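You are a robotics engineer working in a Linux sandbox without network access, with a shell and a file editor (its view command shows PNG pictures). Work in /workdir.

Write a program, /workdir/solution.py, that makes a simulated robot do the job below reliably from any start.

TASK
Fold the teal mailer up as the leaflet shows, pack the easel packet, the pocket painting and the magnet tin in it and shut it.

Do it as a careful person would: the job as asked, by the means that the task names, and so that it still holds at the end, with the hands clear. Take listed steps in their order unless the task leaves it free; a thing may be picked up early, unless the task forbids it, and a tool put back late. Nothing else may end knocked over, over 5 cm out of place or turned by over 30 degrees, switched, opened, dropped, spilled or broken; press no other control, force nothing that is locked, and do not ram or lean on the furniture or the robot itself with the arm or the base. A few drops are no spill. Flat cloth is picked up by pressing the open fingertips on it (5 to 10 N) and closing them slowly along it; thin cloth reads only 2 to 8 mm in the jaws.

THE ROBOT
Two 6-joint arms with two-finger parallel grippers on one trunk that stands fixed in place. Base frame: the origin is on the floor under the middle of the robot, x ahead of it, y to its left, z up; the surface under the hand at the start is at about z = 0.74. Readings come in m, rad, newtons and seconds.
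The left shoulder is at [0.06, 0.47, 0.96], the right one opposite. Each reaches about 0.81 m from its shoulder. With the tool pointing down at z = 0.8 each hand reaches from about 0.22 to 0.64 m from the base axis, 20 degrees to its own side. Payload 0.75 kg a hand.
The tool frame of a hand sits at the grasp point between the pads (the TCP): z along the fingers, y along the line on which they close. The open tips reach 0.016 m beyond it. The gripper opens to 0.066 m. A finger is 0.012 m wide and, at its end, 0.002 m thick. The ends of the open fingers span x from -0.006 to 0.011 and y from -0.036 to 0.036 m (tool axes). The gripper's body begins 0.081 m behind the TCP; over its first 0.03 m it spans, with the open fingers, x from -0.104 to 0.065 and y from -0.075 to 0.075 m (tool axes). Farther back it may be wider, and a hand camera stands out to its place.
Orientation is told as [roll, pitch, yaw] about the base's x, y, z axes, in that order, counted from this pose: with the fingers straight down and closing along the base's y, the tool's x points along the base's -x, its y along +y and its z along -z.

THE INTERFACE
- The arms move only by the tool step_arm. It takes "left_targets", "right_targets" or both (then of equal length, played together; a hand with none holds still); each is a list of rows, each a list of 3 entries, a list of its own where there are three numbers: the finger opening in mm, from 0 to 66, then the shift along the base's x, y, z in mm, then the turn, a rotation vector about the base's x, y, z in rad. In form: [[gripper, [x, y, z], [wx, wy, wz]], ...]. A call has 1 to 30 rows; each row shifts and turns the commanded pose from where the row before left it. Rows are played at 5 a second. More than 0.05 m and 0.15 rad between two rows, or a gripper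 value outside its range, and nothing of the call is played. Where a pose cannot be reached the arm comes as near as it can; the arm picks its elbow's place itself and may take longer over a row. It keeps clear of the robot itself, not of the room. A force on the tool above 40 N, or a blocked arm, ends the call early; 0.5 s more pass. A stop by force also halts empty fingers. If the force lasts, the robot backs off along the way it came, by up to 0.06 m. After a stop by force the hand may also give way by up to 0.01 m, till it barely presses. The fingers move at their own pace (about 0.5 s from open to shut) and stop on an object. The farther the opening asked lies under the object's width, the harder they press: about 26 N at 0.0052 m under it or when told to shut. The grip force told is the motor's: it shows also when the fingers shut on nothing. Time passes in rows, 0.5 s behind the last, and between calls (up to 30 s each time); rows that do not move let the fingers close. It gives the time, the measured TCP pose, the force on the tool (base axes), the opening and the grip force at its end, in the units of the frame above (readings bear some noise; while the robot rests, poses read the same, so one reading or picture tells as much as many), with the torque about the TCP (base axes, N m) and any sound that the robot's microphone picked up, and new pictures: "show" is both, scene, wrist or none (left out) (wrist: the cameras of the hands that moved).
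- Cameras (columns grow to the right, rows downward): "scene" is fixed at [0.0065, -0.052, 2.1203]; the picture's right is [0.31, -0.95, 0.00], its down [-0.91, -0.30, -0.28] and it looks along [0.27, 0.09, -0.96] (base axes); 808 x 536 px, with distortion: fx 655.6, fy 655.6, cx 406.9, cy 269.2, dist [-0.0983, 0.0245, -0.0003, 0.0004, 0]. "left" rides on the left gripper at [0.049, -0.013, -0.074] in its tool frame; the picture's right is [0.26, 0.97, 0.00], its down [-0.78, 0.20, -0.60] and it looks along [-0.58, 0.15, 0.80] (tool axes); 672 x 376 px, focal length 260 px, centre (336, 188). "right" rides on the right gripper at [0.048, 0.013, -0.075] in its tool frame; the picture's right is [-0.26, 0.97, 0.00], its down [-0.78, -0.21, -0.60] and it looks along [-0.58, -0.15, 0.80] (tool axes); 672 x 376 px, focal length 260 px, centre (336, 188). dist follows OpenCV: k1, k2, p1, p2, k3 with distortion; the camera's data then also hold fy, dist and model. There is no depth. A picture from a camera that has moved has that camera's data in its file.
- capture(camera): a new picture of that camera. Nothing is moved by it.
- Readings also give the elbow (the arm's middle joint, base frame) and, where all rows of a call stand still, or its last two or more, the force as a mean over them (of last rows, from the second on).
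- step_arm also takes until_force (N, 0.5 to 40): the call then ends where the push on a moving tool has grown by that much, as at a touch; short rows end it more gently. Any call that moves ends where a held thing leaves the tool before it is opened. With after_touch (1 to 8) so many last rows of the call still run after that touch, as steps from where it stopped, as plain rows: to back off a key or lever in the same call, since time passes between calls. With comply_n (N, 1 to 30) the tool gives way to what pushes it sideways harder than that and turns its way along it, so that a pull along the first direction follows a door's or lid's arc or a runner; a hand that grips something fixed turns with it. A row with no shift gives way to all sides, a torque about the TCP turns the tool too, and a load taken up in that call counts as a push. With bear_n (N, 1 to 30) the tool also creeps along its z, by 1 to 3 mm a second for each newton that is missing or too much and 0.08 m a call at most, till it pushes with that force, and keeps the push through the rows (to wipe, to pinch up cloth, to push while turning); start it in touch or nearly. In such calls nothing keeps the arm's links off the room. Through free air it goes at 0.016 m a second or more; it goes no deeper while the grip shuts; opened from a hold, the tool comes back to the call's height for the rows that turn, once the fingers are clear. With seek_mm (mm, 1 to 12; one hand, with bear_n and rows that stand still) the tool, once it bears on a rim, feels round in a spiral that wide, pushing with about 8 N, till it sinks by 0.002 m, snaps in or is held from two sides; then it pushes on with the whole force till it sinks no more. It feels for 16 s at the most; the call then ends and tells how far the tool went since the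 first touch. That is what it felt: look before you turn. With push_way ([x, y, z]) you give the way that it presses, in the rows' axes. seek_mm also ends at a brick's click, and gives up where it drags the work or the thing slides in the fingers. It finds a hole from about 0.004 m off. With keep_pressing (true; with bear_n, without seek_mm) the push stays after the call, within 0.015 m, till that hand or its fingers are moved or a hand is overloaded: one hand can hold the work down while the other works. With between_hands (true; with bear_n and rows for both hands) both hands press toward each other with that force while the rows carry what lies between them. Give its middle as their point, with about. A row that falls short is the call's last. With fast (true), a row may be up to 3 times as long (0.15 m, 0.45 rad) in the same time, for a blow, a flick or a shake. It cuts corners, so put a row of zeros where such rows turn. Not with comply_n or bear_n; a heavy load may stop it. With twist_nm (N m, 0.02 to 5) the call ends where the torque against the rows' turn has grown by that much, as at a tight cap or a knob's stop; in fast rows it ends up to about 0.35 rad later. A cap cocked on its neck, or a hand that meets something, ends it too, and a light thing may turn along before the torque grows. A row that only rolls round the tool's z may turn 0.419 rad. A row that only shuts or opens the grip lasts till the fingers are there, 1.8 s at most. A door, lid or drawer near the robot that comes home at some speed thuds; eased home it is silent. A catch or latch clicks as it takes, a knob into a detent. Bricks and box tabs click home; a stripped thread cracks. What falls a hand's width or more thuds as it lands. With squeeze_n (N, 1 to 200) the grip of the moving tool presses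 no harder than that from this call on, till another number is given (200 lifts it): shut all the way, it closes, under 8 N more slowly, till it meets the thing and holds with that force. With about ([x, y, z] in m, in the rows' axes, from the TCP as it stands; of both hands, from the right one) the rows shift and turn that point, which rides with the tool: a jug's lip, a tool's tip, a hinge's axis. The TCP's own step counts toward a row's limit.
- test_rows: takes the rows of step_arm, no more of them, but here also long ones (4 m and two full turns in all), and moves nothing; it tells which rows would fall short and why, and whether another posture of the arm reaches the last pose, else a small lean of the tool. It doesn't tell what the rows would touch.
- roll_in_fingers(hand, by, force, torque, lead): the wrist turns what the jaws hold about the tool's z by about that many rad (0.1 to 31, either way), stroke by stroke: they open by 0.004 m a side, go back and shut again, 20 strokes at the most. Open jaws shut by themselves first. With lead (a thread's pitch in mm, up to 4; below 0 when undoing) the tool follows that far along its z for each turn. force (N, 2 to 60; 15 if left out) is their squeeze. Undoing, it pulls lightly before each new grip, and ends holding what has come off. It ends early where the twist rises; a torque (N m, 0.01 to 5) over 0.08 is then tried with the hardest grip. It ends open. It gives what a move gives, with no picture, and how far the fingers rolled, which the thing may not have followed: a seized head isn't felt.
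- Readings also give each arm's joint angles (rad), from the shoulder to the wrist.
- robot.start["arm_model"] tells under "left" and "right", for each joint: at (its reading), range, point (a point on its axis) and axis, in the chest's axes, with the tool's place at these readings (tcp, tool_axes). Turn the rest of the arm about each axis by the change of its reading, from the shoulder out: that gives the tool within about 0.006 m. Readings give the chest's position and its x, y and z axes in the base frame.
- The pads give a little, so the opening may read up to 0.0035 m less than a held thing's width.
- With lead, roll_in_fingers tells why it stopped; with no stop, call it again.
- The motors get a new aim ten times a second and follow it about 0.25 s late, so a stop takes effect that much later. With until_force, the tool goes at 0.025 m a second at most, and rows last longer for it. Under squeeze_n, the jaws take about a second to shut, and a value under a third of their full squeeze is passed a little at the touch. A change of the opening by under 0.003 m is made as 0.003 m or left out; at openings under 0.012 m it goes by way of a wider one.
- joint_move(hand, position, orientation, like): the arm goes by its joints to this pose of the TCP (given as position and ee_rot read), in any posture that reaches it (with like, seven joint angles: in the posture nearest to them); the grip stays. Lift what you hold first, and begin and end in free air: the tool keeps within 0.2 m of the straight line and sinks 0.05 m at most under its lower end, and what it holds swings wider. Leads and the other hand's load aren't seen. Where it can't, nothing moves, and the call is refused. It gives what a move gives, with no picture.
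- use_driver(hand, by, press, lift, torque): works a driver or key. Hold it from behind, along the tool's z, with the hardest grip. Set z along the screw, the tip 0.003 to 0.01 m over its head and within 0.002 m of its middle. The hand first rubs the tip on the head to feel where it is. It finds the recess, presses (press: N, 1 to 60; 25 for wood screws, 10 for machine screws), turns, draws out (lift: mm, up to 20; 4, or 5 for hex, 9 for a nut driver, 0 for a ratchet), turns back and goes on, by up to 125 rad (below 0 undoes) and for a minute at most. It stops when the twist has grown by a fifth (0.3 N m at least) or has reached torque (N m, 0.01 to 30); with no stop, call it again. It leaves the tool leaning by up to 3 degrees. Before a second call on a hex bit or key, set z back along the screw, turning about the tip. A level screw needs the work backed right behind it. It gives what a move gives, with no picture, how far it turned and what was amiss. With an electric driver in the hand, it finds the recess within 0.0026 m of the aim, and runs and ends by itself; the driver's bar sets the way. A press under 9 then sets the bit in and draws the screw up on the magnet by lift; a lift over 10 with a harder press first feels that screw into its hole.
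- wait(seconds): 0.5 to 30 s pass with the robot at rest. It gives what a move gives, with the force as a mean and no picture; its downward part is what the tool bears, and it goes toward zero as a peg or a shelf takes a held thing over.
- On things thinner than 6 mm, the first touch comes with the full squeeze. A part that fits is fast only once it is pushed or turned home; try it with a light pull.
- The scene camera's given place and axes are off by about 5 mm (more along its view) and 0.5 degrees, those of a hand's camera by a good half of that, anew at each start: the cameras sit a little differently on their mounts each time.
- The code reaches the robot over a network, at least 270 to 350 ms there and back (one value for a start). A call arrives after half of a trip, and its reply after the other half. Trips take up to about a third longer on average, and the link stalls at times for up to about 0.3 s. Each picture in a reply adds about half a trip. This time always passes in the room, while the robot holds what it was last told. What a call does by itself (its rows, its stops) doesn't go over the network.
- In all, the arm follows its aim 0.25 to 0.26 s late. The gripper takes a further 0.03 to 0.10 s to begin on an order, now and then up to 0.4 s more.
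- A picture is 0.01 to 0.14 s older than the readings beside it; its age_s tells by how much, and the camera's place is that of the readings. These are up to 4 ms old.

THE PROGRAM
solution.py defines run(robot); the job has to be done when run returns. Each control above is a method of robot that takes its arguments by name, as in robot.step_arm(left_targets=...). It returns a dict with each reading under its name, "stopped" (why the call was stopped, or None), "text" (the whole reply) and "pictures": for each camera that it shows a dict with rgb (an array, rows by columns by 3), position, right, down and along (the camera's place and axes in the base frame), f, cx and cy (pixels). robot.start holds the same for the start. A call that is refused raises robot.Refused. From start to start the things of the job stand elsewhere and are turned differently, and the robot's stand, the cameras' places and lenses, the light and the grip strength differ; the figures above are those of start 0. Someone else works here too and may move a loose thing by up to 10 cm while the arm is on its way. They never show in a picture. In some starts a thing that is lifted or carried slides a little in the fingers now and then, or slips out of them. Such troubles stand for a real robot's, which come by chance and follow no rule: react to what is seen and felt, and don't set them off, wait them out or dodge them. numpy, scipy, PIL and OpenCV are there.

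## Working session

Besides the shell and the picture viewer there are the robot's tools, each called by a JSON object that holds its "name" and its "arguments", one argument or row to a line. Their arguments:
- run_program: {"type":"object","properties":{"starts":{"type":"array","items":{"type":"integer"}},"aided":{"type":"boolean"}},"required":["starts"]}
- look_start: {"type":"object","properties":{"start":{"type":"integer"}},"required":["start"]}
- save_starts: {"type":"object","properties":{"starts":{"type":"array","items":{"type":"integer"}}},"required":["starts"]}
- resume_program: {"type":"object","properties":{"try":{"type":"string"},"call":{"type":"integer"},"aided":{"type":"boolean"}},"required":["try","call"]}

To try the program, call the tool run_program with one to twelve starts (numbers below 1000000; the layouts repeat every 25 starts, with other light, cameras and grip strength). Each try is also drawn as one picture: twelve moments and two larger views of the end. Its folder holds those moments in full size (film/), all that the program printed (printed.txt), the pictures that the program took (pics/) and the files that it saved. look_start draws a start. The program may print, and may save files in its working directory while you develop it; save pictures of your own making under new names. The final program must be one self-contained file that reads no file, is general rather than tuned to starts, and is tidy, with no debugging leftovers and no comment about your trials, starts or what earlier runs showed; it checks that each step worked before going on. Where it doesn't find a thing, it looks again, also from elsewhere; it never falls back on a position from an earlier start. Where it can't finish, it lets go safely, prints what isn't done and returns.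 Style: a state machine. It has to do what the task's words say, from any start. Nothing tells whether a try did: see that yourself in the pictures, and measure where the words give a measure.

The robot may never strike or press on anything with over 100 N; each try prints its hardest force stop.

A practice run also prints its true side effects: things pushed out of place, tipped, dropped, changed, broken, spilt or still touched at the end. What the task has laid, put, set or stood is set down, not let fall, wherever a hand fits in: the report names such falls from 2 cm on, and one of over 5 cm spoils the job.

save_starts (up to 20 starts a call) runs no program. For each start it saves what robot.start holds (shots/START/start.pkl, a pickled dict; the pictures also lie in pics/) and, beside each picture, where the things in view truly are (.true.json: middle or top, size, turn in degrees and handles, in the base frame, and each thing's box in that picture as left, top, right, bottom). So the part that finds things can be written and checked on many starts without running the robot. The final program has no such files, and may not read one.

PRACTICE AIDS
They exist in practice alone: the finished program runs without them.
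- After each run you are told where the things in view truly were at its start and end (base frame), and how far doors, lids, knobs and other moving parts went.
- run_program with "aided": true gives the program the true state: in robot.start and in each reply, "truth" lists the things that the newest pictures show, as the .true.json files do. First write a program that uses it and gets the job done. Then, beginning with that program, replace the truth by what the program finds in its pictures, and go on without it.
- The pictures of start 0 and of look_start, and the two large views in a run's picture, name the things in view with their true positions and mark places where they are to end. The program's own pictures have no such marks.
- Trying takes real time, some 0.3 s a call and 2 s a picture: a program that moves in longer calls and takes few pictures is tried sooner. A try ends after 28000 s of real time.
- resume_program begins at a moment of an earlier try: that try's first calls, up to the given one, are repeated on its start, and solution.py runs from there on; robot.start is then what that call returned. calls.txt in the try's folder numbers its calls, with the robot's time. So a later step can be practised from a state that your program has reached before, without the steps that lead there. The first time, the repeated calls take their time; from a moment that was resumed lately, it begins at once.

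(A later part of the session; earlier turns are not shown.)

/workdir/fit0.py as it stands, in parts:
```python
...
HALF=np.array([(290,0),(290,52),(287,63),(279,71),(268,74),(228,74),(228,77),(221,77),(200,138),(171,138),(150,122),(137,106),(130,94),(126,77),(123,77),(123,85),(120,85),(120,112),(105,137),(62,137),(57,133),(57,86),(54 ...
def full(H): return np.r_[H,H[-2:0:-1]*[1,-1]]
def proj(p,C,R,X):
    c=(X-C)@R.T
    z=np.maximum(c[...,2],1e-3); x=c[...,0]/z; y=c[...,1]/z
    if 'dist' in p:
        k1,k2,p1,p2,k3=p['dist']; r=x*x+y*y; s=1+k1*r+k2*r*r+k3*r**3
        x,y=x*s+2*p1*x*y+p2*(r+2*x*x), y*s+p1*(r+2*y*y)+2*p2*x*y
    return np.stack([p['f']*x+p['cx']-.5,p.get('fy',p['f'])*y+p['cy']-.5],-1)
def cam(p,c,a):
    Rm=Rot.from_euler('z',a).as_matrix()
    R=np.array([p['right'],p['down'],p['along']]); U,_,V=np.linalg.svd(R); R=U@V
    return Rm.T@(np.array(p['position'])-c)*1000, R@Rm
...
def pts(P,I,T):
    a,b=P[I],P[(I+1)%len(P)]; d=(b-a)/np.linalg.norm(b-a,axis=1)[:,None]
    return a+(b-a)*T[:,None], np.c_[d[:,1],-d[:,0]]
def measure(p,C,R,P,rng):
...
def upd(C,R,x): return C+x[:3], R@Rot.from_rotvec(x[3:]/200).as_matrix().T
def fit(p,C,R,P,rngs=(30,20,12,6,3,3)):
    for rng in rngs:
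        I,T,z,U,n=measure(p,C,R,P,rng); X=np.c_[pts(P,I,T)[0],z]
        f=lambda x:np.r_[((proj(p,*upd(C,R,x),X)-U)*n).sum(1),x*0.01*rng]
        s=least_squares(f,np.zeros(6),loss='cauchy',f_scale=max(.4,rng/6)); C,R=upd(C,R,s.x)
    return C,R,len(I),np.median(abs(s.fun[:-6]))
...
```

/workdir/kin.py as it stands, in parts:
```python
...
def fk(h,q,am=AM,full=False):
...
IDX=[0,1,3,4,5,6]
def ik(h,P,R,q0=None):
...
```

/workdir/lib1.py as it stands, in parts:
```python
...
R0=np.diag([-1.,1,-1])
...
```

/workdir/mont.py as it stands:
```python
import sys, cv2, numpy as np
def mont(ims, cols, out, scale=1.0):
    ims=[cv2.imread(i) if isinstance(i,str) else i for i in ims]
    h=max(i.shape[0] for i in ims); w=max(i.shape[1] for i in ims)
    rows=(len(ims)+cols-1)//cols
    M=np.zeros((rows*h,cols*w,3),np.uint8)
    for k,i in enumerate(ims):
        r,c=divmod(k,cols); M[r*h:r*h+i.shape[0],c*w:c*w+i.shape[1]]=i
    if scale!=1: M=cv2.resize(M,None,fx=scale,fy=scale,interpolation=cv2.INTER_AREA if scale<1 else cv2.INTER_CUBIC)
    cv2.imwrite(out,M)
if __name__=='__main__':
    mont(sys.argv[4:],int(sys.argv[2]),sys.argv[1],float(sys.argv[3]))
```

{"name": "run_program", "arguments": {
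  "starts": [22,23,7],
  "aided": true
}}

```text
start 22: the program ran to its end; ended at 144 s after 57 calls; force stops 0; side effects: none; picture: runs/009_start22/film.png
truly, at the start (base frame, m): teal mailer middle [0.333, -0.018, 0.75], turned -90.0 degrees; easel packet middle [0.39, -0.38, 0.757], turned 93.0 degrees; teal mailer inside top [0.337, -0.018, 0.752], turned -90.0 degrees; pocket painting middle [0.419, 0.272, 0.757], turned -141.0 degrees; magnet tin middle [0.556, 0.252, 0.757], turned -159.0 degrees; teal mailer right wall top middle [0.334, -0.179, 0.75], turned to -0.0 degrees (shut 90.0, open 0.0); teal mailer right outer wall middle [0.334, -0.141, 0.75], turned to 0.0 degrees (shut 90.0, open 0.0); teal mailer right inner wall middle [0.335, -0.216, 0.75], turned to -0.0 degrees (shut 90.0, open 0.0); teal mailer right back ear middle [0.421, -0.126, 0.75], turned to 0.0 degrees (shut 90.0, open 0.0); teal mailer right front ear middle [0.247, -0.128, 0.75], turned to -0.0 degrees (shut 90.0, open 0.0); teal mailer right lid wing middle [0.509, -0.119, 0.75], turned to 0.0 degrees (shut 90.0, open 0.0); teal mailer back wall middle [0.422, -0.017, 0.75], turned to -0.0 degrees (shut 90.0, open 0.0); packing board middle [0.413, -0.017, 0.744], turned -90.0 degrees; teal mailer left inner wall middle [0.331, 0.18, 0.75], turned to -0.0 degrees (shut 90.0, open 0.0); teal mailer left wall top middle [0.332, 0.143, 0.75], turned to -0.0 degrees (shut 90.0, open 0.0); teal mailer left outer wall middle [0.332, 0.105, 0.75], turned to 0.0 degrees (shut 90.0, open 0.0)
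truly, at the end (base frame, m): teal mailer middle [0.333, -0.018, 0.75], turned -90.0 degrees; easel packet middle [0.39, -0.38, 0.757], turned 93.0 degrees; teal mailer inside top [0.337, -0.018, 0.752], turned -90.0 degrees; pocket painting middle [0.419, 0.272, 0.757], turned -141.0 degrees; magnet tin middle [0.556, 0.252, 0.757], turned -159.0 degrees; teal mailer right inner wall middle [0.335, -0.216, 0.75], turned to -0.0 degrees (shut 90.0, open 0.0); teal mailer left inner wall middle [0.331, 0.18, 0.75], turned to -0.0 degrees (shut 90.0, open 0.0); teal mailer right wall top middle [0.334, -0.179, 0.75], turned to -0.0 degrees (shut 90.0, open 0.0); teal mailer left wall top middle [0.332, 0.143, 0.75], turned to -0.0 degrees (shut 90.0, open 0.0); teal mailer right outer wall middle [0.334, -0.141, 0.75], turned to 0.0 degrees (shut 90.0, open 0.0); teal mailer right front ear middle [0.247, -0.128, 0.75], turned to -0.0 degrees (shut 90.0, open 0.0); teal mailer right back ear middle [0.421, -0.126, 0.75], turned to 0.0 degrees (shut 90.0, open 0.0); teal mailer left outer wall middle [0.332, 0.105, 0.75], turned to 0.0 degrees (shut 90.0, open 0.0); teal mailer left front ear middle [0.245, 0.09, 0.75], turned to -0.0 degrees (shut 90.0, open 0.0); teal mailer left back ear middle [0.419, 0.091, 0.75], turned to 0.0 degrees (shut 90.0, open 0.0); teal mailer right lid wing middle [0.509, -0.119, 0.75], turned to 0.0 degrees (shut 90.0, open 0.0)
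truly, parts that move: teal mailer right wall top turns from 90 (shut) to 0 (open) degrees: -0 at the start, -0 to -0 on the way, -0 at the end; teal mailer right outer wall turns from 90 (shut) to 0 (open) degrees: 0 at the start, 0 to 0 on the way, 0 at the end; teal mailer right inner wall turns from 90 (shut) to 0 (open) degrees: -0 at the start, -0 to -0 on the way, -0 at the end; teal mailer right back ear turns from 90 (shut) to 0 (open) degrees: 0 at the start, 0 to 0 on the way, 0 at the end; teal mailer right front ear turns from 90 (shut) to 0 (open) degrees: -0 at the start, -0 to -0 on the way, -0 at the end; teal mailer right lid wing turns from 90 (shut) to 0 (open) degrees: 0 at the start, 0 to 0 on the way, 0 at the end; teal mailer back wall turns from 90 (shut) to 0 (open) degrees: -0 at the start, -0 to -0 on the way, -0 at the end; teal mailer left inner wall turns from 90 (shut) to 0 (open) degrees: -0 at the start, -0 to -0 on the way, -0 at the end
1.2 280.4 856. ] F [0.8, 0.1, 1.6] g66.0 |  
53 left l t 130.8 cmd [370.  77. 865.] is [366.   82.5 863.7] F [-4.1, 3.3, 0.6] g66.0 |  
54 left l t 133.4 cmd [347. 232. 923.] is [345.  230.6 921.2] F [3.5, -2.6, -1.0] g66.0 |  
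55 left l t 136.6 cmd [376. 119. 932.] is [374.  124.1 930. ] F [-4.2, 4.1, -0.8] g66.0 |  
56 left l t 138.6 cmd [288. 214. 918.] is [287.5 213.2 919. ] F [3.4, -1.6, 0.2] g66.0 |  
57  l t 144.0 cmd [330. 400. 980.] is [325.4 400.6 981.2] F [-2.5, 0.3, -0.2] g66.0 |

start 23: the program ran to its end; ended at 145 s after 57 calls; force stops 0; side effects: none; picture: runs/009_start23/film.png
truly, at the start (base frame, m): teal mailer middle [0.331, -0.026, 0.75], turned -89.0 degrees; easel packet middle [0.471, -0.211, 0.757], turned 177.0 degrees; teal mailer inside top [0.335, -0.026, 0.752], turned -89.0 degrees; pocket painting middle [0.498, 0.194, 0.757], turned -139.0 degrees; magnet tin middle [0.348, 0.276, 0.757], turned 57.0 degrees; teal mailer left inner wall middle [0.329, 0.172, 0.75], turned to -0.0 degrees (shut 90.0, open 0.0); teal mailer left wall top middle [0.329, 0.134, 0.75], turned to -0.0 degrees (shut 90.0, open 0.0); teal mailer left outer wall middle [0.33, 0.097, 0.75], turned to 0.0 degrees (shut 90.0, open 0.0); teal mailer left back ear middle [0.417, 0.083, 0.75], turned to 0.0 degrees (shut 90.0, open 0.0); teal mailer left front ear middle [0.243, 0.082, 0.75], turned to -0.0 degrees (shut 90.0, open 0.0); teal mailer front wall middle [0.243, -0.027, 0.75], turned to 0.0 degrees (shut 90.0, open 0.0); teal mailer right front ear middle [0.245, -0.136, 0.75], turned to -0.0 degrees (shut 90.0, open 0.0); teal mailer right outer wall middle [0.332, -0.149, 0.75], turned to 0.0 degrees (shut 90.0, open 0.0); teal mailer right wall top middle [0.333, -0.187, 0.75], turned to -0.0 degrees (shut 90.0, open 0.0); teal mailer left lid wing middle [0.505, 0.078, 0.75], turned to 0.0 degrees (shut 90.0, open 0.0); teal mailer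 back wall middle [0.42, -0.026, 0.75], turned to -0.0 degrees (shut 90.0, open 0.0)
truly, at the end (base frame, m): teal mailer middle [0.331, -0.026, 0.75], turned -89.0 degrees; easel packet middle [0.471, -0.211, 0.757], turned 177.0 degrees; teal mailer inside top [0.335, -0.026, 0.752], turned -89.0 degrees; pocket painting middle [0.498, 0.194, 0.757], turned -139.0 degrees; magnet tin middle [0.348, 0.276, 0.757], turned 57.0 degrees; teal mailer right inner wall middle [0.333, -0.224, 0.75], turned to -0.0 degrees (shut 90.0, open 0.0); teal mailer right wall top middle [0.333, -0.187, 0.75], turned to -0.0 degrees (shut 90.0, open 0.0); teal mailer left inner wall middle [0.329, 0.172, 0.75], turned to -0.0 degrees (shut 90.0, open 0.0); teal mailer right outer wall middle [0.332, -0.149, 0.75], turned to 0.0 degrees (shut 90.0, open 0.0); teal mailer left wall top middle [0.329, 0.134, 0.75], turned to -0.0 degrees (shut 90.0, open 0.0); teal mailer right front ear middle [0.245, -0.136, 0.75], turned to -0.0 degrees (shut 90.0, open 0.0); teal mailer right back ear middle [0.419, -0.134, 0.75], turned to 0.0 degrees (shut 90.0, open 0.0); teal mailer left outer wall middle [0.33, 0.097, 0.75], turned to 0.0 degrees (shut 90.0, open 0.0); teal mailer left back ear middle [0.417, 0.083, 0.75], turned to 0.0 degrees (shut 90.0, open 0.0); teal mailer left front ear middle [0.243, 0.082, 0.75], turned to -0.0 degrees (shut 90.0, open 0.0); teal mailer right lid wing middle [0.507, -0.127, 0.75], turned to 0.0 degrees (shut 90.0, open 0.0)
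truly, parts that move: teal mailer left inner wall turns from 90 (shut) to 0 (open) degrees: -0 at the start, -0 to -0 on the way, -0 at the end; teal mailer left wall top turns from 90 (shut) to 0 (open) degrees: -0 at the start, -0 to -0 on the way, -0 at the end; teal mailer left outer wall turns from 90 (shut) to 0 (open) degrees: 0 at the start, 0 to 0 on the way, 0 at the end; teal mailer left back ear turns from 90 (shut) to 0 (open) degrees: 0 at the start, 0 to 0 on the way, 0 at the end; teal mailer left front ear turns from 90 (shut) to 0 (open) degrees: -0 at the start, -0 to -0 on the way, -0 at the end; teal mailer front wall turns from 90 (shut) to 0 (open) degrees: 0 at the start, 0 to 0 on the way, 0 at the end; teal mailer right front ear turns from 90 (shut) to 0 (open) degrees: -0 at the start, -0 to -0 on the way, -0 at the end; teal mailer right outer wall turns from 90 (shut) to 0 (open) degrees: 0 at the start, 0 to 0 on the way, 0 at the end
5 278.7 854.2] F [-0.2, 0.5, 2.2] g66.0 |  
53 left l t 131.6 cmd [370.  77. 865.] is [366.2  80.1 861.3] F [-4.3, 2.9, 1.8] g66.0 |  
54 left l t 134.2 cmd [347. 232. 923.] is [347.5 227.3 919.1] F [4.7, -2.9, -0.3] g66.0 |  
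55 left l t 137.4 cmd [376. 119. 932.] is [374.4 123.6 929.4] F [-5.0, 4.4, -0.1] g66.0 |  
56 left l t 139.6 cmd [288. 214. 918.] is [288.8 215.5 917.4] F [3.7, -2.9, -0.5] g66.0 |  
57  l t 145.0 cmd [330. 400. 980.] is [326.1 399.1 978.2] F [-2.6, 0.7, -1.2] g66.0 |

start 7: the program ran to its end; ended at 147 s after 57 calls; force stops 0; side effects: none; picture: runs/009_start7/film.png
truly, at the start (base frame, m): teal mailer middle [0.335, -0.022, 0.75], turned -89.0 degrees; easel packet middle [0.506, -0.343, 0.757], turned 120.0 degrees; teal mailer inside top [0.339, -0.022, 0.752], turned -89.0 degrees; pocket painting middle [0.376, 0.3, 0.757], turned -100.0 degrees; magnet tin middle [0.545, 0.206, 0.757], turned 7.0 degrees; teal mailer right outer wall middle [0.337, -0.145, 0.75], turned to 0.0 degrees (shut 90.0, open 0.0); teal mailer right wall top middle [0.338, -0.183, 0.75], turned to -0.0 degrees (shut 90.0, open 0.0); teal mailer right front ear middle [0.249, -0.132, 0.75], turned to -0.0 degrees (shut 90.0, open 0.0); teal mailer right inner wall middle [0.338, -0.22, 0.75], turned to -0.0 degrees (shut 90.0, open 0.0); teal mailer right back ear middle [0.424, -0.129, 0.75], turned to 0.0 degrees (shut 90.0, open 0.0); teal mailer front wall middle [0.246, -0.023, 0.75], turned to 0.0 degrees (shut 90.0, open 0.0); teal mailer back wall middle [0.423, -0.02, 0.75], turned to -0.0 degrees (shut 90.0, open 0.0); packing board middle [0.415, -0.02, 0.744], turned -89.0 degrees; teal mailer right lid wing middle [0.512, -0.121, 0.75], turned to 0.0 degrees (shut 90.0, open 0.0); teal mailer left front ear middle [0.246, 0.086, 0.75], turned to -0.0 degrees (shut 90.0, open 0.0); teal mailer left outer wall middle [0.332, 0.101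, 0.75], turned to 0.0 degrees (shut 90.0, open 0.0)
truly, at the end (base frame, m): teal mailer middle [0.335, -0.022, 0.75], turned -89.0 degrees; easel packet middle [0.506, -0.343, 0.757], turned 120.0 degrees; teal mailer inside top [0.339, -0.022, 0.752], turned -89.0 degrees; magnet tin middle [0.545, 0.206, 0.757], turned 7.0 degrees; teal mailer right inner wall middle [0.338, -0.22, 0.75], turned to -0.0 degrees (shut 90.0, open 0.0); teal mailer right wall top middle [0.338, -0.183, 0.75], turned to -0.0 degrees (shut 90.0, open 0.0); teal mailer left inner wall middle [0.331, 0.176, 0.75], turned to -0.0 degrees (shut 90.0, open 0.0); teal mailer right outer wall middle [0.337, -0.145, 0.75], turned to 0.0 degrees (shut 90.0, open 0.0); teal mailer left wall top middle [0.332, 0.139, 0.75], turned to -0.0 degrees (shut 90.0, open 0.0); teal mailer right front ear middle [0.249, -0.132, 0.75], turned to -0.0 degrees (shut 90.0, open 0.0); teal mailer right back ear middle [0.424, -0.129, 0.75], turned to 0.0 degrees (shut 90.0, open 0.0); teal mailer left outer wall middle [0.332, 0.101, 0.75], turned to 0.0 degrees (shut 90.0, open 0.0); teal mailer left front ear middle [0.246, 0.086, 0.75], turned to -0.0 degrees (shut 90.0, open 0.0); teal mailer left back ear middle [0.42, 0.089, 0.75], turned to 0.0 degrees (shut 90.0, open 0.0); teal mailer right lid wing middle [0.512, -0.121, 0.75], turned to 0.0 degrees (shut 90.0, open 0.0); teal mailer left lid wing middle [0.508, 0.084, 0.75], turned to 0.0 degrees (shut 90.0, open 0.0)
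truly, parts that move: teal mailer right outer wall turns from 90 (shut) to 0 (open) degrees: 0 at the start, 0 to 0 on the way, 0 at the end; teal mailer right wall top turns from 90 (shut) to 0 (open) degrees: -0 at the start, -0 to -0 on the way, -0 at the end; teal mailer right front ear turns from 90 (shut) to 0 (open) degrees: -0 at the start, -0 to -0 on the way, -0 at the end; teal mailer right inner wall turns from 90 (shut) to 0 (open) degrees: -0 at the start, -0 to -0 on the way, -0 at the end; teal mailer right back ear turns from 90 (shut) to 0 (open) degrees: 0 at the start, 0 to 0 on the way, 0 at the end; teal mailer front wall turns from 90 (shut) to 0 (open) degrees: 0 at the start, 0 to 0 on the way, 0 at the end; teal mailer back wall turns from 90 (shut) to 0 (open) degrees: -0 at the start, -0 to -0 on the way, -0 at the end; teal mailer right lid wing turns from 90 (shut) to 0 (open) degrees: 0 at the start, 0 to 0 on the way, 0 at the end
69.5 281.3 856.7] F [0.2, -0.6, 1.8] g66.0 |  
53 left l t 133.4 cmd [370.  77. 865.] is [365.2  81.5 864.3] F [-5.1, 2.1, 1.7] g66.0 |  
54 left l t 136.1 cmd [347. 232. 923.] is [344.5 230.9 921.4] F [4.1, -2.9, 0.1] g66.0 |  
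55 left l t 139.4 cmd [376. 119. 932.] is [372.8 123.4 930.6] F [-4.4, 4.1, 0.1] g66.0 |  
56 left l t 141.4 cmd [288. 214. 918.] is [288.1 214.3 919.5] F [2.1, -3.1, 0.6] g66.0 |  
57  l t 147.0 cmd [330. 400. 980.] is [324.2 400.7 980.8] F [-2.5, 0.4, -2.0] g66.0 |
```

```bash
cd /workdir; ls runs
```

```text
003_start1
004_start22
005_start22
006_start22
007_start22
008_start1
009_start22
009_start23
009_start7
```

```bash
cd /workdir
cat > fit1.py <<'E'
from fit0 import *
H=HALF.copy()
D={}
for s,c,a in ((22,[.3333,-.018],.008),(23,[.3312,-.0263],.011),(7,[.3347,-.022],.019)):
    L=pickle.load(open(f'runs/009_start{s}/log.pkl','rb')); c=np.array(c+[.7488])
    for h in ('right','left'):
        V=[]
        for i,(tag,cmd,r) in enumerate(L):
            if tag!=h: continue
            p=r['pictures'][h]; C0,R0=cam(p,c,a)
            best=max((fit(p,C0,R0,full(H),rg) for rg in ((40,30,20,12,6,3,3),(20,20,12,6,3,3))),key=lambda t:t[2])
            V.append(dict(p=p,C0=C0,R0=R0,C=best[0],R=best[1],n=best[2],r={k:v for k,v in r.items() if k.startswith(h)},cmd=cmd[h],prev=L[i-1][2][h+'_joint angles'],c=c,a=a))
        D[s,h]=V; print(s,h,[v['n'] for v in V])
n=len(H)
for it in range(5):
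    M=[(v,measure(v['p'],v['C'],v['R'],full(H),3)) for V in D.values() for v in V if v['n']>200]
    A=[];b=[]
    for v,(I,T,z,U,nn) in M:
        def f(H,x): return ((proj(v['p'],*upd(v['C'],v['R'],x),np.c_[pts(full(H),I,T)[0],z])-U)*nn).sum(1)
        r0=f(H,np.zeros(6)); w=1/np.sqrt(1+(r0/.6)**2)
        Jp=np.array([(f(H,e*.01)-r0)/.01 for e in np.eye(6)]).T*w[:,None]
        Jh=np.array([(f(H+e.reshape(-1,2)*.01,np.zeros(6))-r0)/.01 for e in np.eye(2*n)]).T*w[:,None]
        Q,_=np.linalg.qr(Jp); A.append(Jh-Q@(Q.T@Jh)); b.append(r0*w-Q@(Q.T@(r0*w)))
    A=np.vstack(A); b=np.concatenate(b)
    H=H-np.linalg.solve(A.T@A+2*np.eye(2*n),A.T@b+2*(H-HALF).ravel()).reshape(-1,2)
    for V in D.values():
        for v in V: v['C'],v['R'],v['n'],v['e']=fit(v['p'],v['C'],v['R'],full(H),(3,3))
    print(np.median([v['e'] for V in D.values() for v in V]))
print([tuple(x) for x in H.round(1).tolist()])
pickle.dump((H,D),open('D.pkl','wb'))
E
time python3 fit1.py
```

```text
22 right [214, 363, 200, 284, 238, 412, 260, 420, 298, 237, 230, 251, 202, 260, 291, 293, 206, 296, 216, 271, 212, 319, 215, 411, 250, 277]
22 left [211, 426, 190, 362, 280, 395, 295, 438, 258, 165, 282, 242, 194, 265, 333, 294, 217, 289, 218, 254, 273, 289, 299, 428, 273, 304]
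23 right [245, 372, 198, 284, 245, 385, 275, 400, 265, 236, 229, 242, 179, 260, 298, 272, 217, 290, 218, 257, 228, 280, 246, 396, 253, 286]
23 left [230, 449, 223, 370, 261, 375, 279, 415, 249, 208, 262, 202, 185, 248, 286, 237, 184, 298, 201, 222, 262, 307, 243, 399, 247, 298]
7 right [202, 350, 201, 290, 239, 396, 267, 407, 259, 227, 226, 237, 160, 254, 295, 273, 213, 277, 213, 230, 224, 290, 229, 421, 247, 275]
7 left [260, 390, 230, 338, 250, 444, 275, 470, 333, 240, 256, 264, 211, 276, 351, 321, 211, 293, 220, 257, 275, 336, 261, 420, 260, 281]
0.09040210800999701
0.07455216194427888
0.07541976522561078
0.07465124597837704
0.07419565886911045
[(291.1, 0.0), (291.1, 52.3), (287.7, 63.2), (278.4, 70.8), (268.4, 72.6), (228.0, 72.5), (228.0, 77.0), (221.9, 77.3), (200.4, 137.4), (170.3, 137.4), (150.3, 121.8), (136.9, 106.9), (129.8, 94.5), (124.9, 77.3), (123.0, 77.0), (123.0, 85.0), (121.1, 85.1), (119.4, 110.5), (105.2, 135.3), (62.0, 135.2), (57.0, 133.0), (57.6, 86.0), (55.6, 86.0), (55.5, 160.0), (51.4, 160.1), (48.3, 231.8), (38.0, 232.0), (37.0, 234.6), (18.0, 234.9), (17.0, 231.9), (-17.0, 231.8), (-18.0, 234.9), (-37.0, 234.7), (-38.0, 232.0), (-48.5, 231.9), (-51.5, 160.1), (-55.6, 160.0), (-55.5, 86.0), (-57.1, 86.0), (-57.0, 133.0), (-62.0, 135.2), (-105.3, 135.2), (-119.4, 110.7), (-121.2, 85.1), (-123.0, 85.0), (-123.1, 11.2), (-115.2, 8.2), (-112.1, 0.1)]
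real	0m39.697s
user	0m36.462s
sys	0m3.604s
```

```bash
cd /workdir; cat > fit2.py <<'E'
from fit0 import *
from kin import *
H,D=pickle.load(open('D.pkl','rb'))
def jac(h,q):
    P,R,pts,ax=fk(h,q,full=True)
    return np.r_[np.cross(ax,P-pts).T,ax.T][:,IDX]
def grav(h,q):
    P,R,pts,ax=fk(h,q,full=True)
    ms=[(1,.79,pts[1]+.7*(pts[3]-pts[1])),(3,.32,(pts[3]+pts[4])/2),(4,.41,(pts[4]+pts[5])/2),(5,.115,pts[5]+.45*(pts[6]-pts[5])),(6,.42,P+R@[-.034,0,-.105]),(6,.17,P+R@[0,0,-.055])]
    t=np.zeros(7)
    for j,m,c in ms:
        for i in range(j+1): t[i]+=ax[i]@np.cross(c-pts[i],[0,0,-9.81*m])
    return t[IDX]
for (s,h),V in D.items():
    for v in V:
        r=v['r']; v['P']=np.array(r[h+'_position']); v['T']=Rot.from_euler('xyz',r[h+'_ee_rot']).as_matrix()@R0
        v['qr']=np.array(r[h+'_joint angles']); v['q']=ik(h,v['P'],v['T'],v['qr'])[0]; v['qc']=ik(h,v['cmd'][0]/1000,v['cmd'][1],v['q'])[0]
        v['J']=jac(h,v['q']); v['tau']=v['J'].T@np.r_[r[h+'_force'],r[h+'_moment']]; v['g']=grav(h,v['q'])
        Rm=Rot.from_euler('z',v['a']).as_matrix()
        v['e']=np.r_[Rm@(v['C']-v['C0']),200*Rm@Rot.from_matrix(v['R'].T@v['R0']).as_rotvec()]
        v['Cw']=np.array(v['p']['position'])
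if __name__=='__main__':
  for (s,h),V in D.items():
    print('==',s,h,'q-qr',np.std([v['q']-v['qr'] for v in V],0)[IDX]*1000)
    dq=np.array([(v['q']-v['qc'])[IDX] for v in V]); tau=np.array([v['tau'] for v in V])
    print(' dq mean',np.degrees(dq.mean(0)),'std',np.degrees(dq.std(0)),'kp',np.array([np.polyfit(dq[:,i],tau[:,i],1)[0] for i in range(6)]),'corr',np.array([np.corrcoef(dq[:,i],tau[:,i])[0,1] for i in range(6)]),'tau sd',tau.std(0))
    for name in ('om','omg','omgs','omgsd','omgsb'):
        A=[];b=[]
        for v in V:
            J=v['J']; Jc=np.r_[(J[:3]+np.cross(J[3:].T,v['Cw']-v['P']).T)*1000,J[3:]*200]*np.pi/180
            Z=np.zeros((3,3)); X=np.cross(np.eye(3),v['Cw']-v['c']).T*1000
            B={'o':Jc,'m':np.block([[v['T'],Z],[Z,v['T']*200*np.pi/180]]),'g':Jc*v['g'],'s':Jc*np.tanh(v['g']/.03),'d':Jc*np.sign(v['qc']-v['q'])[IDX],'b':np.block([[np.eye(3),X*np.pi/180],[Z,np.eye(3)*200*np.pi/180]])}
            A.append(np.hstack([B[k] for k in name])); b.append(v['e'])
        sig=np.concatenate([{'o':[2]*6,'m':[3]*3+[.3]*3,'g':[2]*6,'s':[1]*6,'d':[1]*6,'b':[2]*3+[.3]*3}[k] for k in name])
        A=np.array(A);b=np.array(b);w=np.ones(len(A))
        for it in range(6):
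            Aw=(A*w[:,None,None]).reshape(-1,len(sig)); x=np.linalg.solve(Aw.T@Aw+np.diag(.25/sig**2),Aw.T@(b*w[:,None]).ravel())
            res=b-A@x; w=1/np.sqrt(1+(res**2).sum(1)/4)
        tip=np.array([r[:3]+np.cross(r[3:]/200,(v['P']-v['Cw'])*1000) for r,v in zip(res,V)])
        print(' ',name,'tip err med/90',np.percentile(np.linalg.norm(tip,axis=1),[50,90]),*( [k+str(x[6*i:6*i+6]) for i,k in enumerate(name)] if name in('omgsd',) else ''))
E
python3 fit2.py
```

```text
== 22 right q-qr [0.7  0.7  1.25 1.42 1.32 1.63]
 dq mean [-0.31  0.27 -0.23  0.57  0.93 -0.18] std [0.44 0.78 1.17 1.46 1.39 1.57] kp [25.01  6.54 21.2   0.6  -7.83 -0.07] corr [ 0.39  0.26  0.35  0.08 -0.23 -0.03] tau sd [0.5  0.34 1.25 0.18 0.82 0.06]
  om tip err med/90 [0.66 0.93]
  omg tip err med/90 [0.65 0.98]
  omgs tip err med/90 [0.64 0.98]
  omgsd tip err med/90 [0.62 0.91] o[ 0.06  0.09 -0.1  -0.6   0.11 -1.41] m[-2.68 -1.89  2.45  0.17 -0.15 -0.02] g[ 0.   -0.    0.01 -0.22  0.18 -0.95] s[ 0.    0.02 -0.03  0.01  0.01  0.04] d[-0.02 -0.01 -0.02  0.03 -0.02 -0.01]
  omgsb tip err med/90 [0.4  0.68]
== 22 left q-qr [0.78 0.77 1.   1.46 0.86 1.64]
 dq mean [-0.25  0.12  0.08  0.52  0.76 -0.1 ] std [0.39 0.79 1.07 1.41 1.22 1.57] kp [ 12.5    5.86  36.25   1.63 -11.16   0.  ] corr [ 0.24  0.2   0.51  0.17 -0.27  0.  ] tau sd [0.37 0.4  1.34 0.23 0.87 0.06]
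  om tip err med/90 [1.2  2.28]
  omg tip err med/90 [0.88 1.59]
  omgs tip err med/90 [0.87 1.62]
  omgsd tip err med/90 [0.91 1.56] o[-1.11 -0.6   0.42  3.32 -1.28 -0.53] m[ 1.66 -0.96 -2.35  0.    0.1  -0.01] g[ 0.    0.03  0.06  0.87 -0.13 -1.28] s[ 0.   -0.15  0.1  -0.05 -0.03 -0.04] d[-0.    0.01 -0.01  0.02  0.05  0.01]
  omgsb tip err med/90 [0.34 0.79]
== 23 right q-qr [0.73 0.74 0.9  1.41 1.12 1.3 ]
 dq mean [-0.37 -0.05  0.13  0.49  1.25 -0.19] std [0.41 0.86 1.25 1.91 1.36 2.04] kp [ 21.25   2.17  35.76  -0.17 -11.38   0.1 ] corr [ 0.32  0.07  0.5  -0.03 -0.28  0.08] tau sd [0.48 0.44 1.55 0.22 0.97 0.05]
  om tip err med/90 [2.12 4.04]
  omg tip err med/90 [1.54 3.31]
  omgs tip err med/90 [1.5  3.23]
  omgsd tip err med/90 [1.57 3.24] o[-0.31 -1.45  1.06  2.59 -2.41  1.22] m[-0.44  1.09 -0.98  0.27 -0.28 -0.01] g[ 0.    0.07  0.03  1.36 -0.66 -1.28] s[ 0.   -0.36  0.27 -0.05  0.03 -0.1 ] d[ 0.04 -0.01  0.01  0.01 -0.05  0.07]
  omgsb tip err med/90 [0.48 0.98]
== 23 left q-qr [0.72 0.68 0.84 1.13 0.99 1.19]
 dq mean [-0.2   0.4  -0.09  0.56  0.72 -0.25] std [0.43 0.75 0.99 1.21 1.14 1.26] kp [37.67  8.39 47.8   0.39 -9.9  -0.27] corr [ 0.55  0.26  0.6   0.04 -0.21 -0.09] tau sd [0.51 0.43 1.38 0.19 0.91 0.06]
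  om tip err med/90 [0.78 1.3 ]
  omg tip err med/90 [0.68 1.11]
  omgs tip err med/90 [0.7 1.1]
  omgsd tip err med/90 [0.67 1.07] o[ 0.66 -0.25  0.21 -1.47 -0.14  6.82] m[-5.23  2.76  6.22 -0.25  0.11 -0.18] g[ 0.    0.02 -0.05  0.53  0.28 -2.48] s[ 0.   -0.06  0.05  0.04 -0.    0.06] d[ 0.02  0.   -0.01  0.02  0.01  0.03]
  omgsb tip err med/90 [0.38 0.64]
== 7 right q-qr [0.67 0.82 1.   1.1  1.08 1.17]
 dq mean [-0.19  0.23 -0.19  0.45  1.06 -0.05] std [0.39 0.78 1.12 1.58 1.2  1.64] kp [ 16.56   5.35  42.96  -0.15 -11.54   0.06] corr [ 0.26  0.16  0.54 -0.02 -0.25  0.04] tau sd [0.44 0.44 1.55 0.22 0.98 0.05]
  om tip err med/90 [1.36 2.65]
  omg tip err med/90 [1.06 2.03]
  omgs tip err med/90 [1.05 1.97]
  omgsd tip err med/90 [0.96 1.85] o[ 0.16 -0.81  0.79  0.55 -1.23  1.52] m[-3.23  0.97  3.77 -0.13  0.05 -0.  ] g[ 0.    0.04 -0.07  1.22 -0.5  -2.07] s[ 0.   -0.2   0.2  -0.04  0.03  0.03] d[ 0.01 -0.03  0.    0.01  0.04 -0.06]
  omgsb tip err med/90 [0.43 0.72]
== 7 left q-qr [0.82 0.91 1.09 1.4  1.04 1.78]
 dq mean [-0.23 -0.    0.14  0.41  1.07 -0.12] std [0.34 0.76 1.23 1.74 1.31 1.74] kp [ 35.84   8.81  34.84  -0.92 -13.16  -0.04] corr [ 0.43  0.24  0.54 -0.15 -0.33 -0.02] tau sd [0.5  0.48 1.39 0.19 0.91 0.07]
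  om tip err med/90 [2.01 4.46]
  omg tip err med/90 [1.74 3.45]
  omgs tip err med/90 [1.75 3.45]
  omgsd tip err med/90 [1.76 3.17] o[ 0.36 -1.5   1.09  0.79 -2.3  -5.88] m[ 2.48  2.06  0.31  0.21 -0.24  0.13] g[ 0.    0.1   0.01  1.18  0.08 -2.07] s[ 0.   -0.37  0.27 -0.01 -0.01 -0.05] d[ 0.05 -0.01 -0.04 -0.04 -0.06 -0.01]
  omgsb tip err med/90 [0.38 0.64]
```

```bash
cd /workdir; sed -i "s/for name in ('om','omg','omgs','omgsd','omgsb')/for name in ('mb','omb','omgb','omgsdb')/; s/if name in('omgsd',)/if name in('omgb',)/; /' dq mean'/d" fit2.py; python3 fit2.py
cat > t.py <<'E'
from fit2 import *
V=D[22,'right']; h='right'
np.set_printoptions(precision=1)
for v in V[:14]:
    mv=(v['q']-np.array(v['prev']))[IDX]
    print(np.degrees(mv).round(),np.degrees(v['q']-v['qc'])[IDX],v['P']*1000-v['cmd'][0],np.degrees(Rot.from_matrix(v['T']@v['cmd'][1].T).as_rotvec()),v['tau'],v['g'])
E
python3 t.py
```

```text
== 22 right q-qr [0.7  0.7  1.25 1.42 1.32 1.63]
  mb tip err med/90 [0.72 1.16]
  omb tip err med/90 [0.41 0.66]
  omgb tip err med/90 [0.39 0.68] o[-0.    0.16 -0.03 -0.38  0.19 -1.4 ] m[-2.58 -1.99  2.41  0.15 -0.15 -0.02] g[ 0.    0.   -0.03 -0.07 -0.02 -0.32] b[ 0.39 -0.54 -0.19 -0.14 -0.24  0.13]
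  omgsdb tip err med/90 [0.36 0.61]
== 22 left q-qr [0.78 0.77 1.   1.46 0.86 1.64]
  mb tip err med/90 [4.85 7.79]
  omb tip err med/90 [0.42 0.81]
  omgb tip err med/90 [0.35 0.78] o[-0.93  0.31 -0.18  3.1  -1.04 -0.27] m[ 1.5  -0.91 -2.42 -0.01  0.17  0.01] g[ 0.   -0.01 -0.07  0.01  0.06 -0.6 ] b[-2.26  3.35  0.78 -0.11 -0.11  0.1 ]
  omgsdb tip err med/90 [0.35 0.86]
== 23 right q-qr [0.73 0.74 0.9  1.41 1.12 1.3 ]
  mb tip err med/90 [3.9  7.31]
  omb tip err med/90 [0.54 0.93]
  omgb tip err med/90 [0.47 0.96] o[-0.13 -0.28  0.02  2.01 -2.18  1.1 ] m[-0.78  1.39 -1.32  0.28 -0.2   0.01] g[ 0.   -0.01 -0.06  0.2   0.13 -0.89] b[-5.18 -3.43  0.22  0.19  0.42 -0.54]
  omgsdb tip err med/90 [0.48 0.9 ]
== 23 left q-qr [0.72 0.68 0.84 1.13 0.99 1.19]
  mb tip err med/90 [2.27 3.36]
  omb tip err med/90 [0.38 0.68]
  omgb tip err med/90 [0.37 0.64] o[ 0.62  0.1  -0.2  -1.49 -0.    6.64] m[-5.2   2.82  5.27 -0.25  0.16 -0.16] g[ 0.   -0.   -0.05  0.35  0.12 -0.79] b[-1.32  0.67 -1.52  0.08  0.04  0.17]
  omgsdb tip err med/90 [0.34 0.6 ]
== 7 right q-qr [0.67 0.82 1.   1.1  1.08 1.17]
  mb tip err med/90 [1.99 3.66]
  omb tip err med/90 [0.51 0.74]
  omgb tip err med/90 [0.44 0.73] o[ 0.31 -0.27  0.17  0.13 -1.22  1.5 ] m[-3.41  1.09  4.05 -0.11  0.09  0.01] g[ 0.   -0.01 -0.05  0.39  0.03 -0.66] b[-3.04 -2.08  0.01  0.11  0.41 -0.3 ]
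  omgsdb tip err med/90 [0.44 0.73]
== 7 left q-qr [0.82 0.91 1.09 1.4  1.04 1.78]
  mb tip err med/90 [3.04 6.08]
  omb tip err med/90 [0.41 0.63]
  omgb tip err med/90 [0.38 0.63] o[ 0.32  0.19 -0.24  0.63 -1.9  -6.34] m[ 2.47  2.06 -1.92  0.28 -0.14  0.12] g[ 0.   -0.01 -0.03  0.39  0.05 -0.52] b[-4.22  2.66  0.04 -0.02 -0.05  0.52]
  omgsdb tip err med/90 [0.38 0.59]
[ 18.  17.   3.  -3. -46. -39.] [-0.8 -0.6  0.4  3.1  0.8 -2.8] [-1.  -4.9  1.1] [ 0.1  1.2 -0.4] [-0.4 -0.1  0.7  0.   0.4  0.1] [ 0.   5.5  3.  -0.   0.4 -0. ]
[ -25.   -2.  -15.   28.   38. -123.] [ 0.   0.7 -1.6 -0.4  3.2  1.3] [-3.3  0.4  2.3] [-0.7  2.4  0.2] [0.7 0.4 1.4 0.1 0.8 0.1] [ 0.   5.4  3.1 -0.3 -0.1 -0. ]
[ 26.  29. -38. -36.  11. 116.] [-0.6 -0.6  1.1  1.3 -0.3 -1.4] [-1.4 -4.  -1.3] [0.3 1.2 0.5] [-0.2  0.4  1.6  0.1  1.2 -0.1] [ 0.   8.1  3.4  0.1  0.2 -0. ]
[-26. -14.  28.  35.  -8. -48.] [-0.5  1.2 -0.7  0.6  1.3  0.1] [-1.1 -1.7 -5.8] [-0.1  2.  -0.4] [-0.3 -0.2 -1.5  0.1 -1.   0. ] [ 0.   6.7  3.  -0.3  0.   0. ]
[ 14.  -5.  -1. -10.  -6.  40.] [-0.7  1.1  0.6  1.5  0.6 -1.6] [ -3.7  -4.5 -12. ] [-0.4  2.3  0.4] [-0.1  1.   0.3 -0.1 -0.1 -0. ] [ 0.   6.6  3.4 -0.2  0.2  0. ]
[  5. -19.  38.  -8. -24. -40.] [-1.4  0.5 -1.3  2.3  2.5 -2.5] [ 2.6 -2.6  1. ] [-0.3  2.  -0.5] [-0.1  0.2 -1.4  0.1 -0.8  0.1] [ 0.   4.2  2.7 -0.1  0.2 -0. ]
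[ -1.  23. -43.   0.  24. -84.] [ 0.4  1.  -2.1 -0.3  3.7  1. ] [-4.1  0.4 -0.2] [-1.8  2.1 -0.2] [0.3 0.4 1.6 0.2 0.9 0.1] [ 0.   6.8  3.1 -0.1 -0.  -0. ]
[-26.  11. -22.  25.  30.  40.] [-0.   1.8 -2.5  0.   2.8  0.9] [-0.2  0.3 -1.6] [-0.4  2.1  0.6] [ 0.5  0.2  1.5 -0.3  1.2 -0. ] [ 0.   7.7  3.2 -0.5 -0.2  0. ]
[ 28. -15.  45. -11. -57.  56.] [-0.6  0.8 -0.9  2.4  2.  -2.8] [-1.2  0.4 -2.2] [0.1 1.9 0.8] [-0.2  0.1 -1.2  0.1 -0.7 -0. ] [ 0.   6.2  2.8 -0.1  0.2 -0. ]
[-17. -20.  35.  60.  -7.   6.] [ 0.1 -0.6 -0.1 -1.3  0.4  1. ] [-1.2  1.2  2.8] [ 0.1 -0.1  0.6] [-0.   0.1 -1.   0.1 -0.3 -0.1] [ 0.   3.7  2.2 -0.1 -0.1  0.1]
[ -4.  43. -85. -35.  60.  76.] [ 0.4 -0.5  1.4 -0.3 -1.1  0.3] [-3.6  1.9 -3.7] [-0.6  0.1 -0.5] [ 1.7  0.6  1.7 -0.3  1.4 -0. ] [ 0.   8.3  3.3 -0.4 -0.1  0.1]
[  4. -41.  58.  -7. -31.  -5.] [-0.4  0.5 -0.6 -0.1  0.3  0.5] [ 3.4 -0.6 -0.4] [-0.1  0.4 -0.5] [-0.4  0.2 -1.2  0.2 -0.8  0. ] [ 0.   4.7  3.  -0.2  0.1  0.1]
[ 25.  14.  -4. -65. -31.  65.] [-0.1 -0.9  1.2 -0.   0.1  0.7] [-2.8 -5.7  0.9] [-0.   0.4 -0.7] [-0.1 -0.5  0.9  0.   0.6 -0. ] [0.  5.8 2.8 0.2 0.2 0. ]
[ -25.   -6.   -2.   58.   25. -100.] [-0.   0.6  0.7  0.7 -0.2 -0.1] [-4.1 -1.  -7.4] [-0.1  1.2 -0.5] [ 0.2  0.9  0.7 -0.1  0.1  0. ] [ 0.   5.5  3.  -0.2  0.2  0.1]
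```

```bash
cd /workdir
cat > fit3.py <<'E'
from fit2 import *
np.set_printoptions(precision=2)
import os
for (s,h),V in D.items():
    L=pickle.load(open(f'runs/009_start{s}/log.pkl','rb'))
    Q=[];E=[];q=V[0]['qc']
    for a,b in zip(V[:-1],V[1:]):
        dr=Rot.from_matrix(b['cmd'][1]@a['cmd'][1].T).as_rotvec()
        for t in np.linspace(0,1,9)[1:]:
            q=ik(h,(a['cmd'][0]*(1-t)+b['cmd'][0]*t)/1000,Rot.from_rotvec(dr*t).as_matrix()@a['cmd'][1],q)[0]; Q.append(q[IDX])
    Q=np.degrees(Q); W=V[1:]
    dq=np.degrees([(v['q']-v['qc'])[IDX] for v in W]); G=np.array([v['g'] for v in W])
    Ji=[np.linalg.inv(v['J'])@np.block([[np.eye(3)/1000*57.3,np.zeros((3,3))],[np.zeros((3,3)),v['T']]]) for v in W]
    def model(x):
        y=Q[0].copy(); out=[]
        for k,q in enumerate(Q):
            y=np.clip(y,q-abs(x[:6]),q+abs(x[:6]))
            if k%8==7: out.append(y-q)
        return np.array(out)+G*x[6:12]+np.array([j@x[12:18] for j in Ji])+x[18:24]
    r=least_squares(lambda x:np.r_[(model(x)-dq).ravel(),x*.02,x[18:]*1],np.r_[[.4]*6,[0]*18])
    res=dq-model(r.x); x=r.x
    print(s,h,'play',x[:6],'grav',x[6:12],'init',x[12:18],'const',x[18:],'\n    res',res.std(0),'tip',np.sqrt(np.mean([(v['J'][:3]@np.radians(e)*1000)**2 for v,e in zip(W,res)],0)))
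    if (s,h)==(22,'right'):
        for k in range(12): print((Q[8*k+7]-Q[8*k+6]).round(1),dq[k]-Ji[k]@x[12:18],G[k][1:3])
E
python3 fit3.py
```

```text
22 right play [0.25 0.72 0.5  0.16 0.18 0.35] grav [ 0.    0.15  0.2   1.41  0.46 -1.79] init [ 1.95  0.05  9.83 -0.97 -0.93  0.21] const [ 0.19  0.28 -0.18  0.21 -0.3   0.  ] 
    res [0.15 0.24 0.33 0.3  0.34 0.21] tip [1.05 1.01 1.  ]
[ -2.2   0.8  -3.4  -1.2   5.7 -10.3] [ 0.35  0.39  0.9   0.03 -0.24  0.38] [5.41 3.1 ]
[  1.9   6.6 -10.5  -1.7   7.8  10.8] [ 0.02  0.31  1.59 -0.09 -0.85 -0.31] [8.12 3.44]
[-3.6 -0.3  1.4  3.9  1.8 -6.6] [ 0.21  1.65  0.45 -0.49 -0.72  0.46] [6.7  3.01]
[ 1.8 -0.2 -1.  -2.   0.   5.6] [-0.01  1.87  1.18  0.13 -0.28 -0.63] [6.61 3.35]
[ 0.9 -2.   4.6 -1.4 -3.4 -4.1] [-0.29  1.56 -0.13 -0.16 -0.15  0.39] [4.21 2.72]
[ -0.1   3.3  -6.4  -0.2   3.6 -10.2] [0.44 0.79 0.57 0.17 0.02 0.45] [6.78 3.12]
[-3.   1.5 -2.4  2.9  2.9  6.2] [ 0.27  0.87  0.6  -0.52 -0.44 -0.22] [7.67 3.19]
[ 4.7  0.6  2.  -5.7 -4.9 13.1] [ 0.23  1.8  -0.48  0.35  0.24 -0.69] [6.15 2.79]
[-2.6 -2.3  4.   7.3  0.5  0.7] [ 0.53  1.36 -0.23 -0.49 -0.13 -0.33] [3.66 2.22]
[ -0.2   8.2 -15.6   1.1   9.1   7.9] [ 0.58  0.87  0.84 -0.54 -0.44 -0.33] [8.32 3.3 ]
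[ 1.  -4.7  5.6 -1.2 -3.3  1.1] [-0.28  1.99 -0.49  0.06  0.28 -0.58] [4.74 3.03]
[  2.7   2.9  -1.6 -14.9  -0.3  14.8] [-0.14  0.48  0.82  1.37  0.12 -0.65] [5.82 2.8 ]
22 left play [0.14 0.76 0.61 0.27 0.21 0.44] grav [-0.    0.16  0.15  1.06  0.67 -0.12] init [ 1.48 -1.18  8.03  0.96 -0.79 -0.19] const [ 0.05 -0.14  0.25  0.08 -0.28 -0.  ] 
    res [0.18 0.23 0.37 0.36 0.26 0.32] tip [1.32 1.11 1.11]
23 right play [0.21 0.82 0.57 0.2  0.12 0.4 ] grav [-0.    0.17  0.16  1.48  0.81 -0.7 ] init [-0.8  -0.41 10.41 -1.35 -0.51  0.16] const [ 0.01  0.21 -0.09  0.06 -0.31 -0.  ] 
    res [0.21 0.34 0.47 0.34 0.34 0.38] tip [1.59 1.43 1.7 ]
23 left play [0.21 0.81 0.7  0.25 0.25 0.39] grav [ 0.    0.14  0.22  1.85  0.26 -3.08] init [ 2.2  -1.33  7.11  0.69 -0.76 -0.01] const [ 0.07  0.07 -0.02  0.41 -0.15 -0.  ] 
    res [0.2  0.22 0.32 0.29 0.24 0.38] tip [1.76 1.32 1.43]
7 right play [0.2  0.78 0.71 0.25 0.23 0.33] grav [0.   0.15 0.15 1.74 0.38 0.47] init [ 0.43  1.33  9.85 -0.93 -0.68 -0.06] const [ 0.01  0.28 -0.04  0.28 -0.2  -0.  ] 
    res [0.11 0.19 0.25 0.21 0.19 0.18] tip [0.82 0.9  1.08]
7 left play [0.2  0.75 0.6  0.3  0.24 0.39] grav [-0.    0.15  0.18  0.92 -0.36 -2.75] init [-0.34  0.95 10.95  1.08 -0.64 -0.18] const [ 0.19  0.45 -0.17  0.05 -0.3   0.  ] 
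    res [0.1  0.16 0.28 0.29 0.22 0.3 ] tip [0.87 0.95 1.01]
```

```bash
cd /workdir
cat > t.py <<'E'
from fit2 import *
from mont import mont
ims=[]
for k in ((22,'right'),(22,'left')):
    a=np.percentile([v['p']['rgb'] for v in D[k]],80,axis=0)[...,::-1]
    a=(255*(a/255)**.5).astype(np.uint8)
    if k[1]=='left': a=a[:,::-1]
    ims.append(cv2.resize(a[90:],None,fx=2,fy=2,interpolation=cv2.INTER_CUBIC))
mont(ims,1,'v/a.png')
for k,V in D.items():
    print(k,np.mean([v['T'].T@(v['Cw']-v['P'])*1000 for v in V],0),np.mean([np.array([v['p'][n] for n in ('right','down','along')])@v['T'] for v in V],0).round(4).tolist())
E
python3 t.py
```

```text
(22, 'right') [ 48.3   12.89 -73.95] [[-0.2565, 0.9665, -0.0002], [-0.7758, -0.206, -0.5964], [-0.5765, -0.1529, 0.8027]]
(22, 'left') [ 48.65 -13.35 -75.07] [[0.2563, 0.9666, 0.0002], [-0.7759, 0.2059, -0.5963], [-0.5764, 0.1527, 0.8027]]
(23, 'right') [ 48.34  12.48 -74.26] [[-0.2555, 0.9668, -0.0001], [-0.7759, -0.2051, -0.5965], [-0.5767, -0.1524, 0.8026]]
(23, 'left') [ 47.73 -12.46 -74.77] [[0.2567, 0.9665, -0.0002], [-0.7755, 0.2059, -0.5968], [-0.5768, 0.1533, 0.8024]]
(7, 'right') [ 48.06  12.54 -74.04] [[-0.2556, 0.9668, -0.0001], [-0.7755, -0.2051, -0.597], [-0.5773, -0.1525, 0.8022]]
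(7, 'left') [ 48.28 -12.24 -75.26] [[0.2556, 0.9668, -0.0002], [-0.7758, 0.2049, -0.5968], [-0.577, 0.1527, 0.8024]]
```

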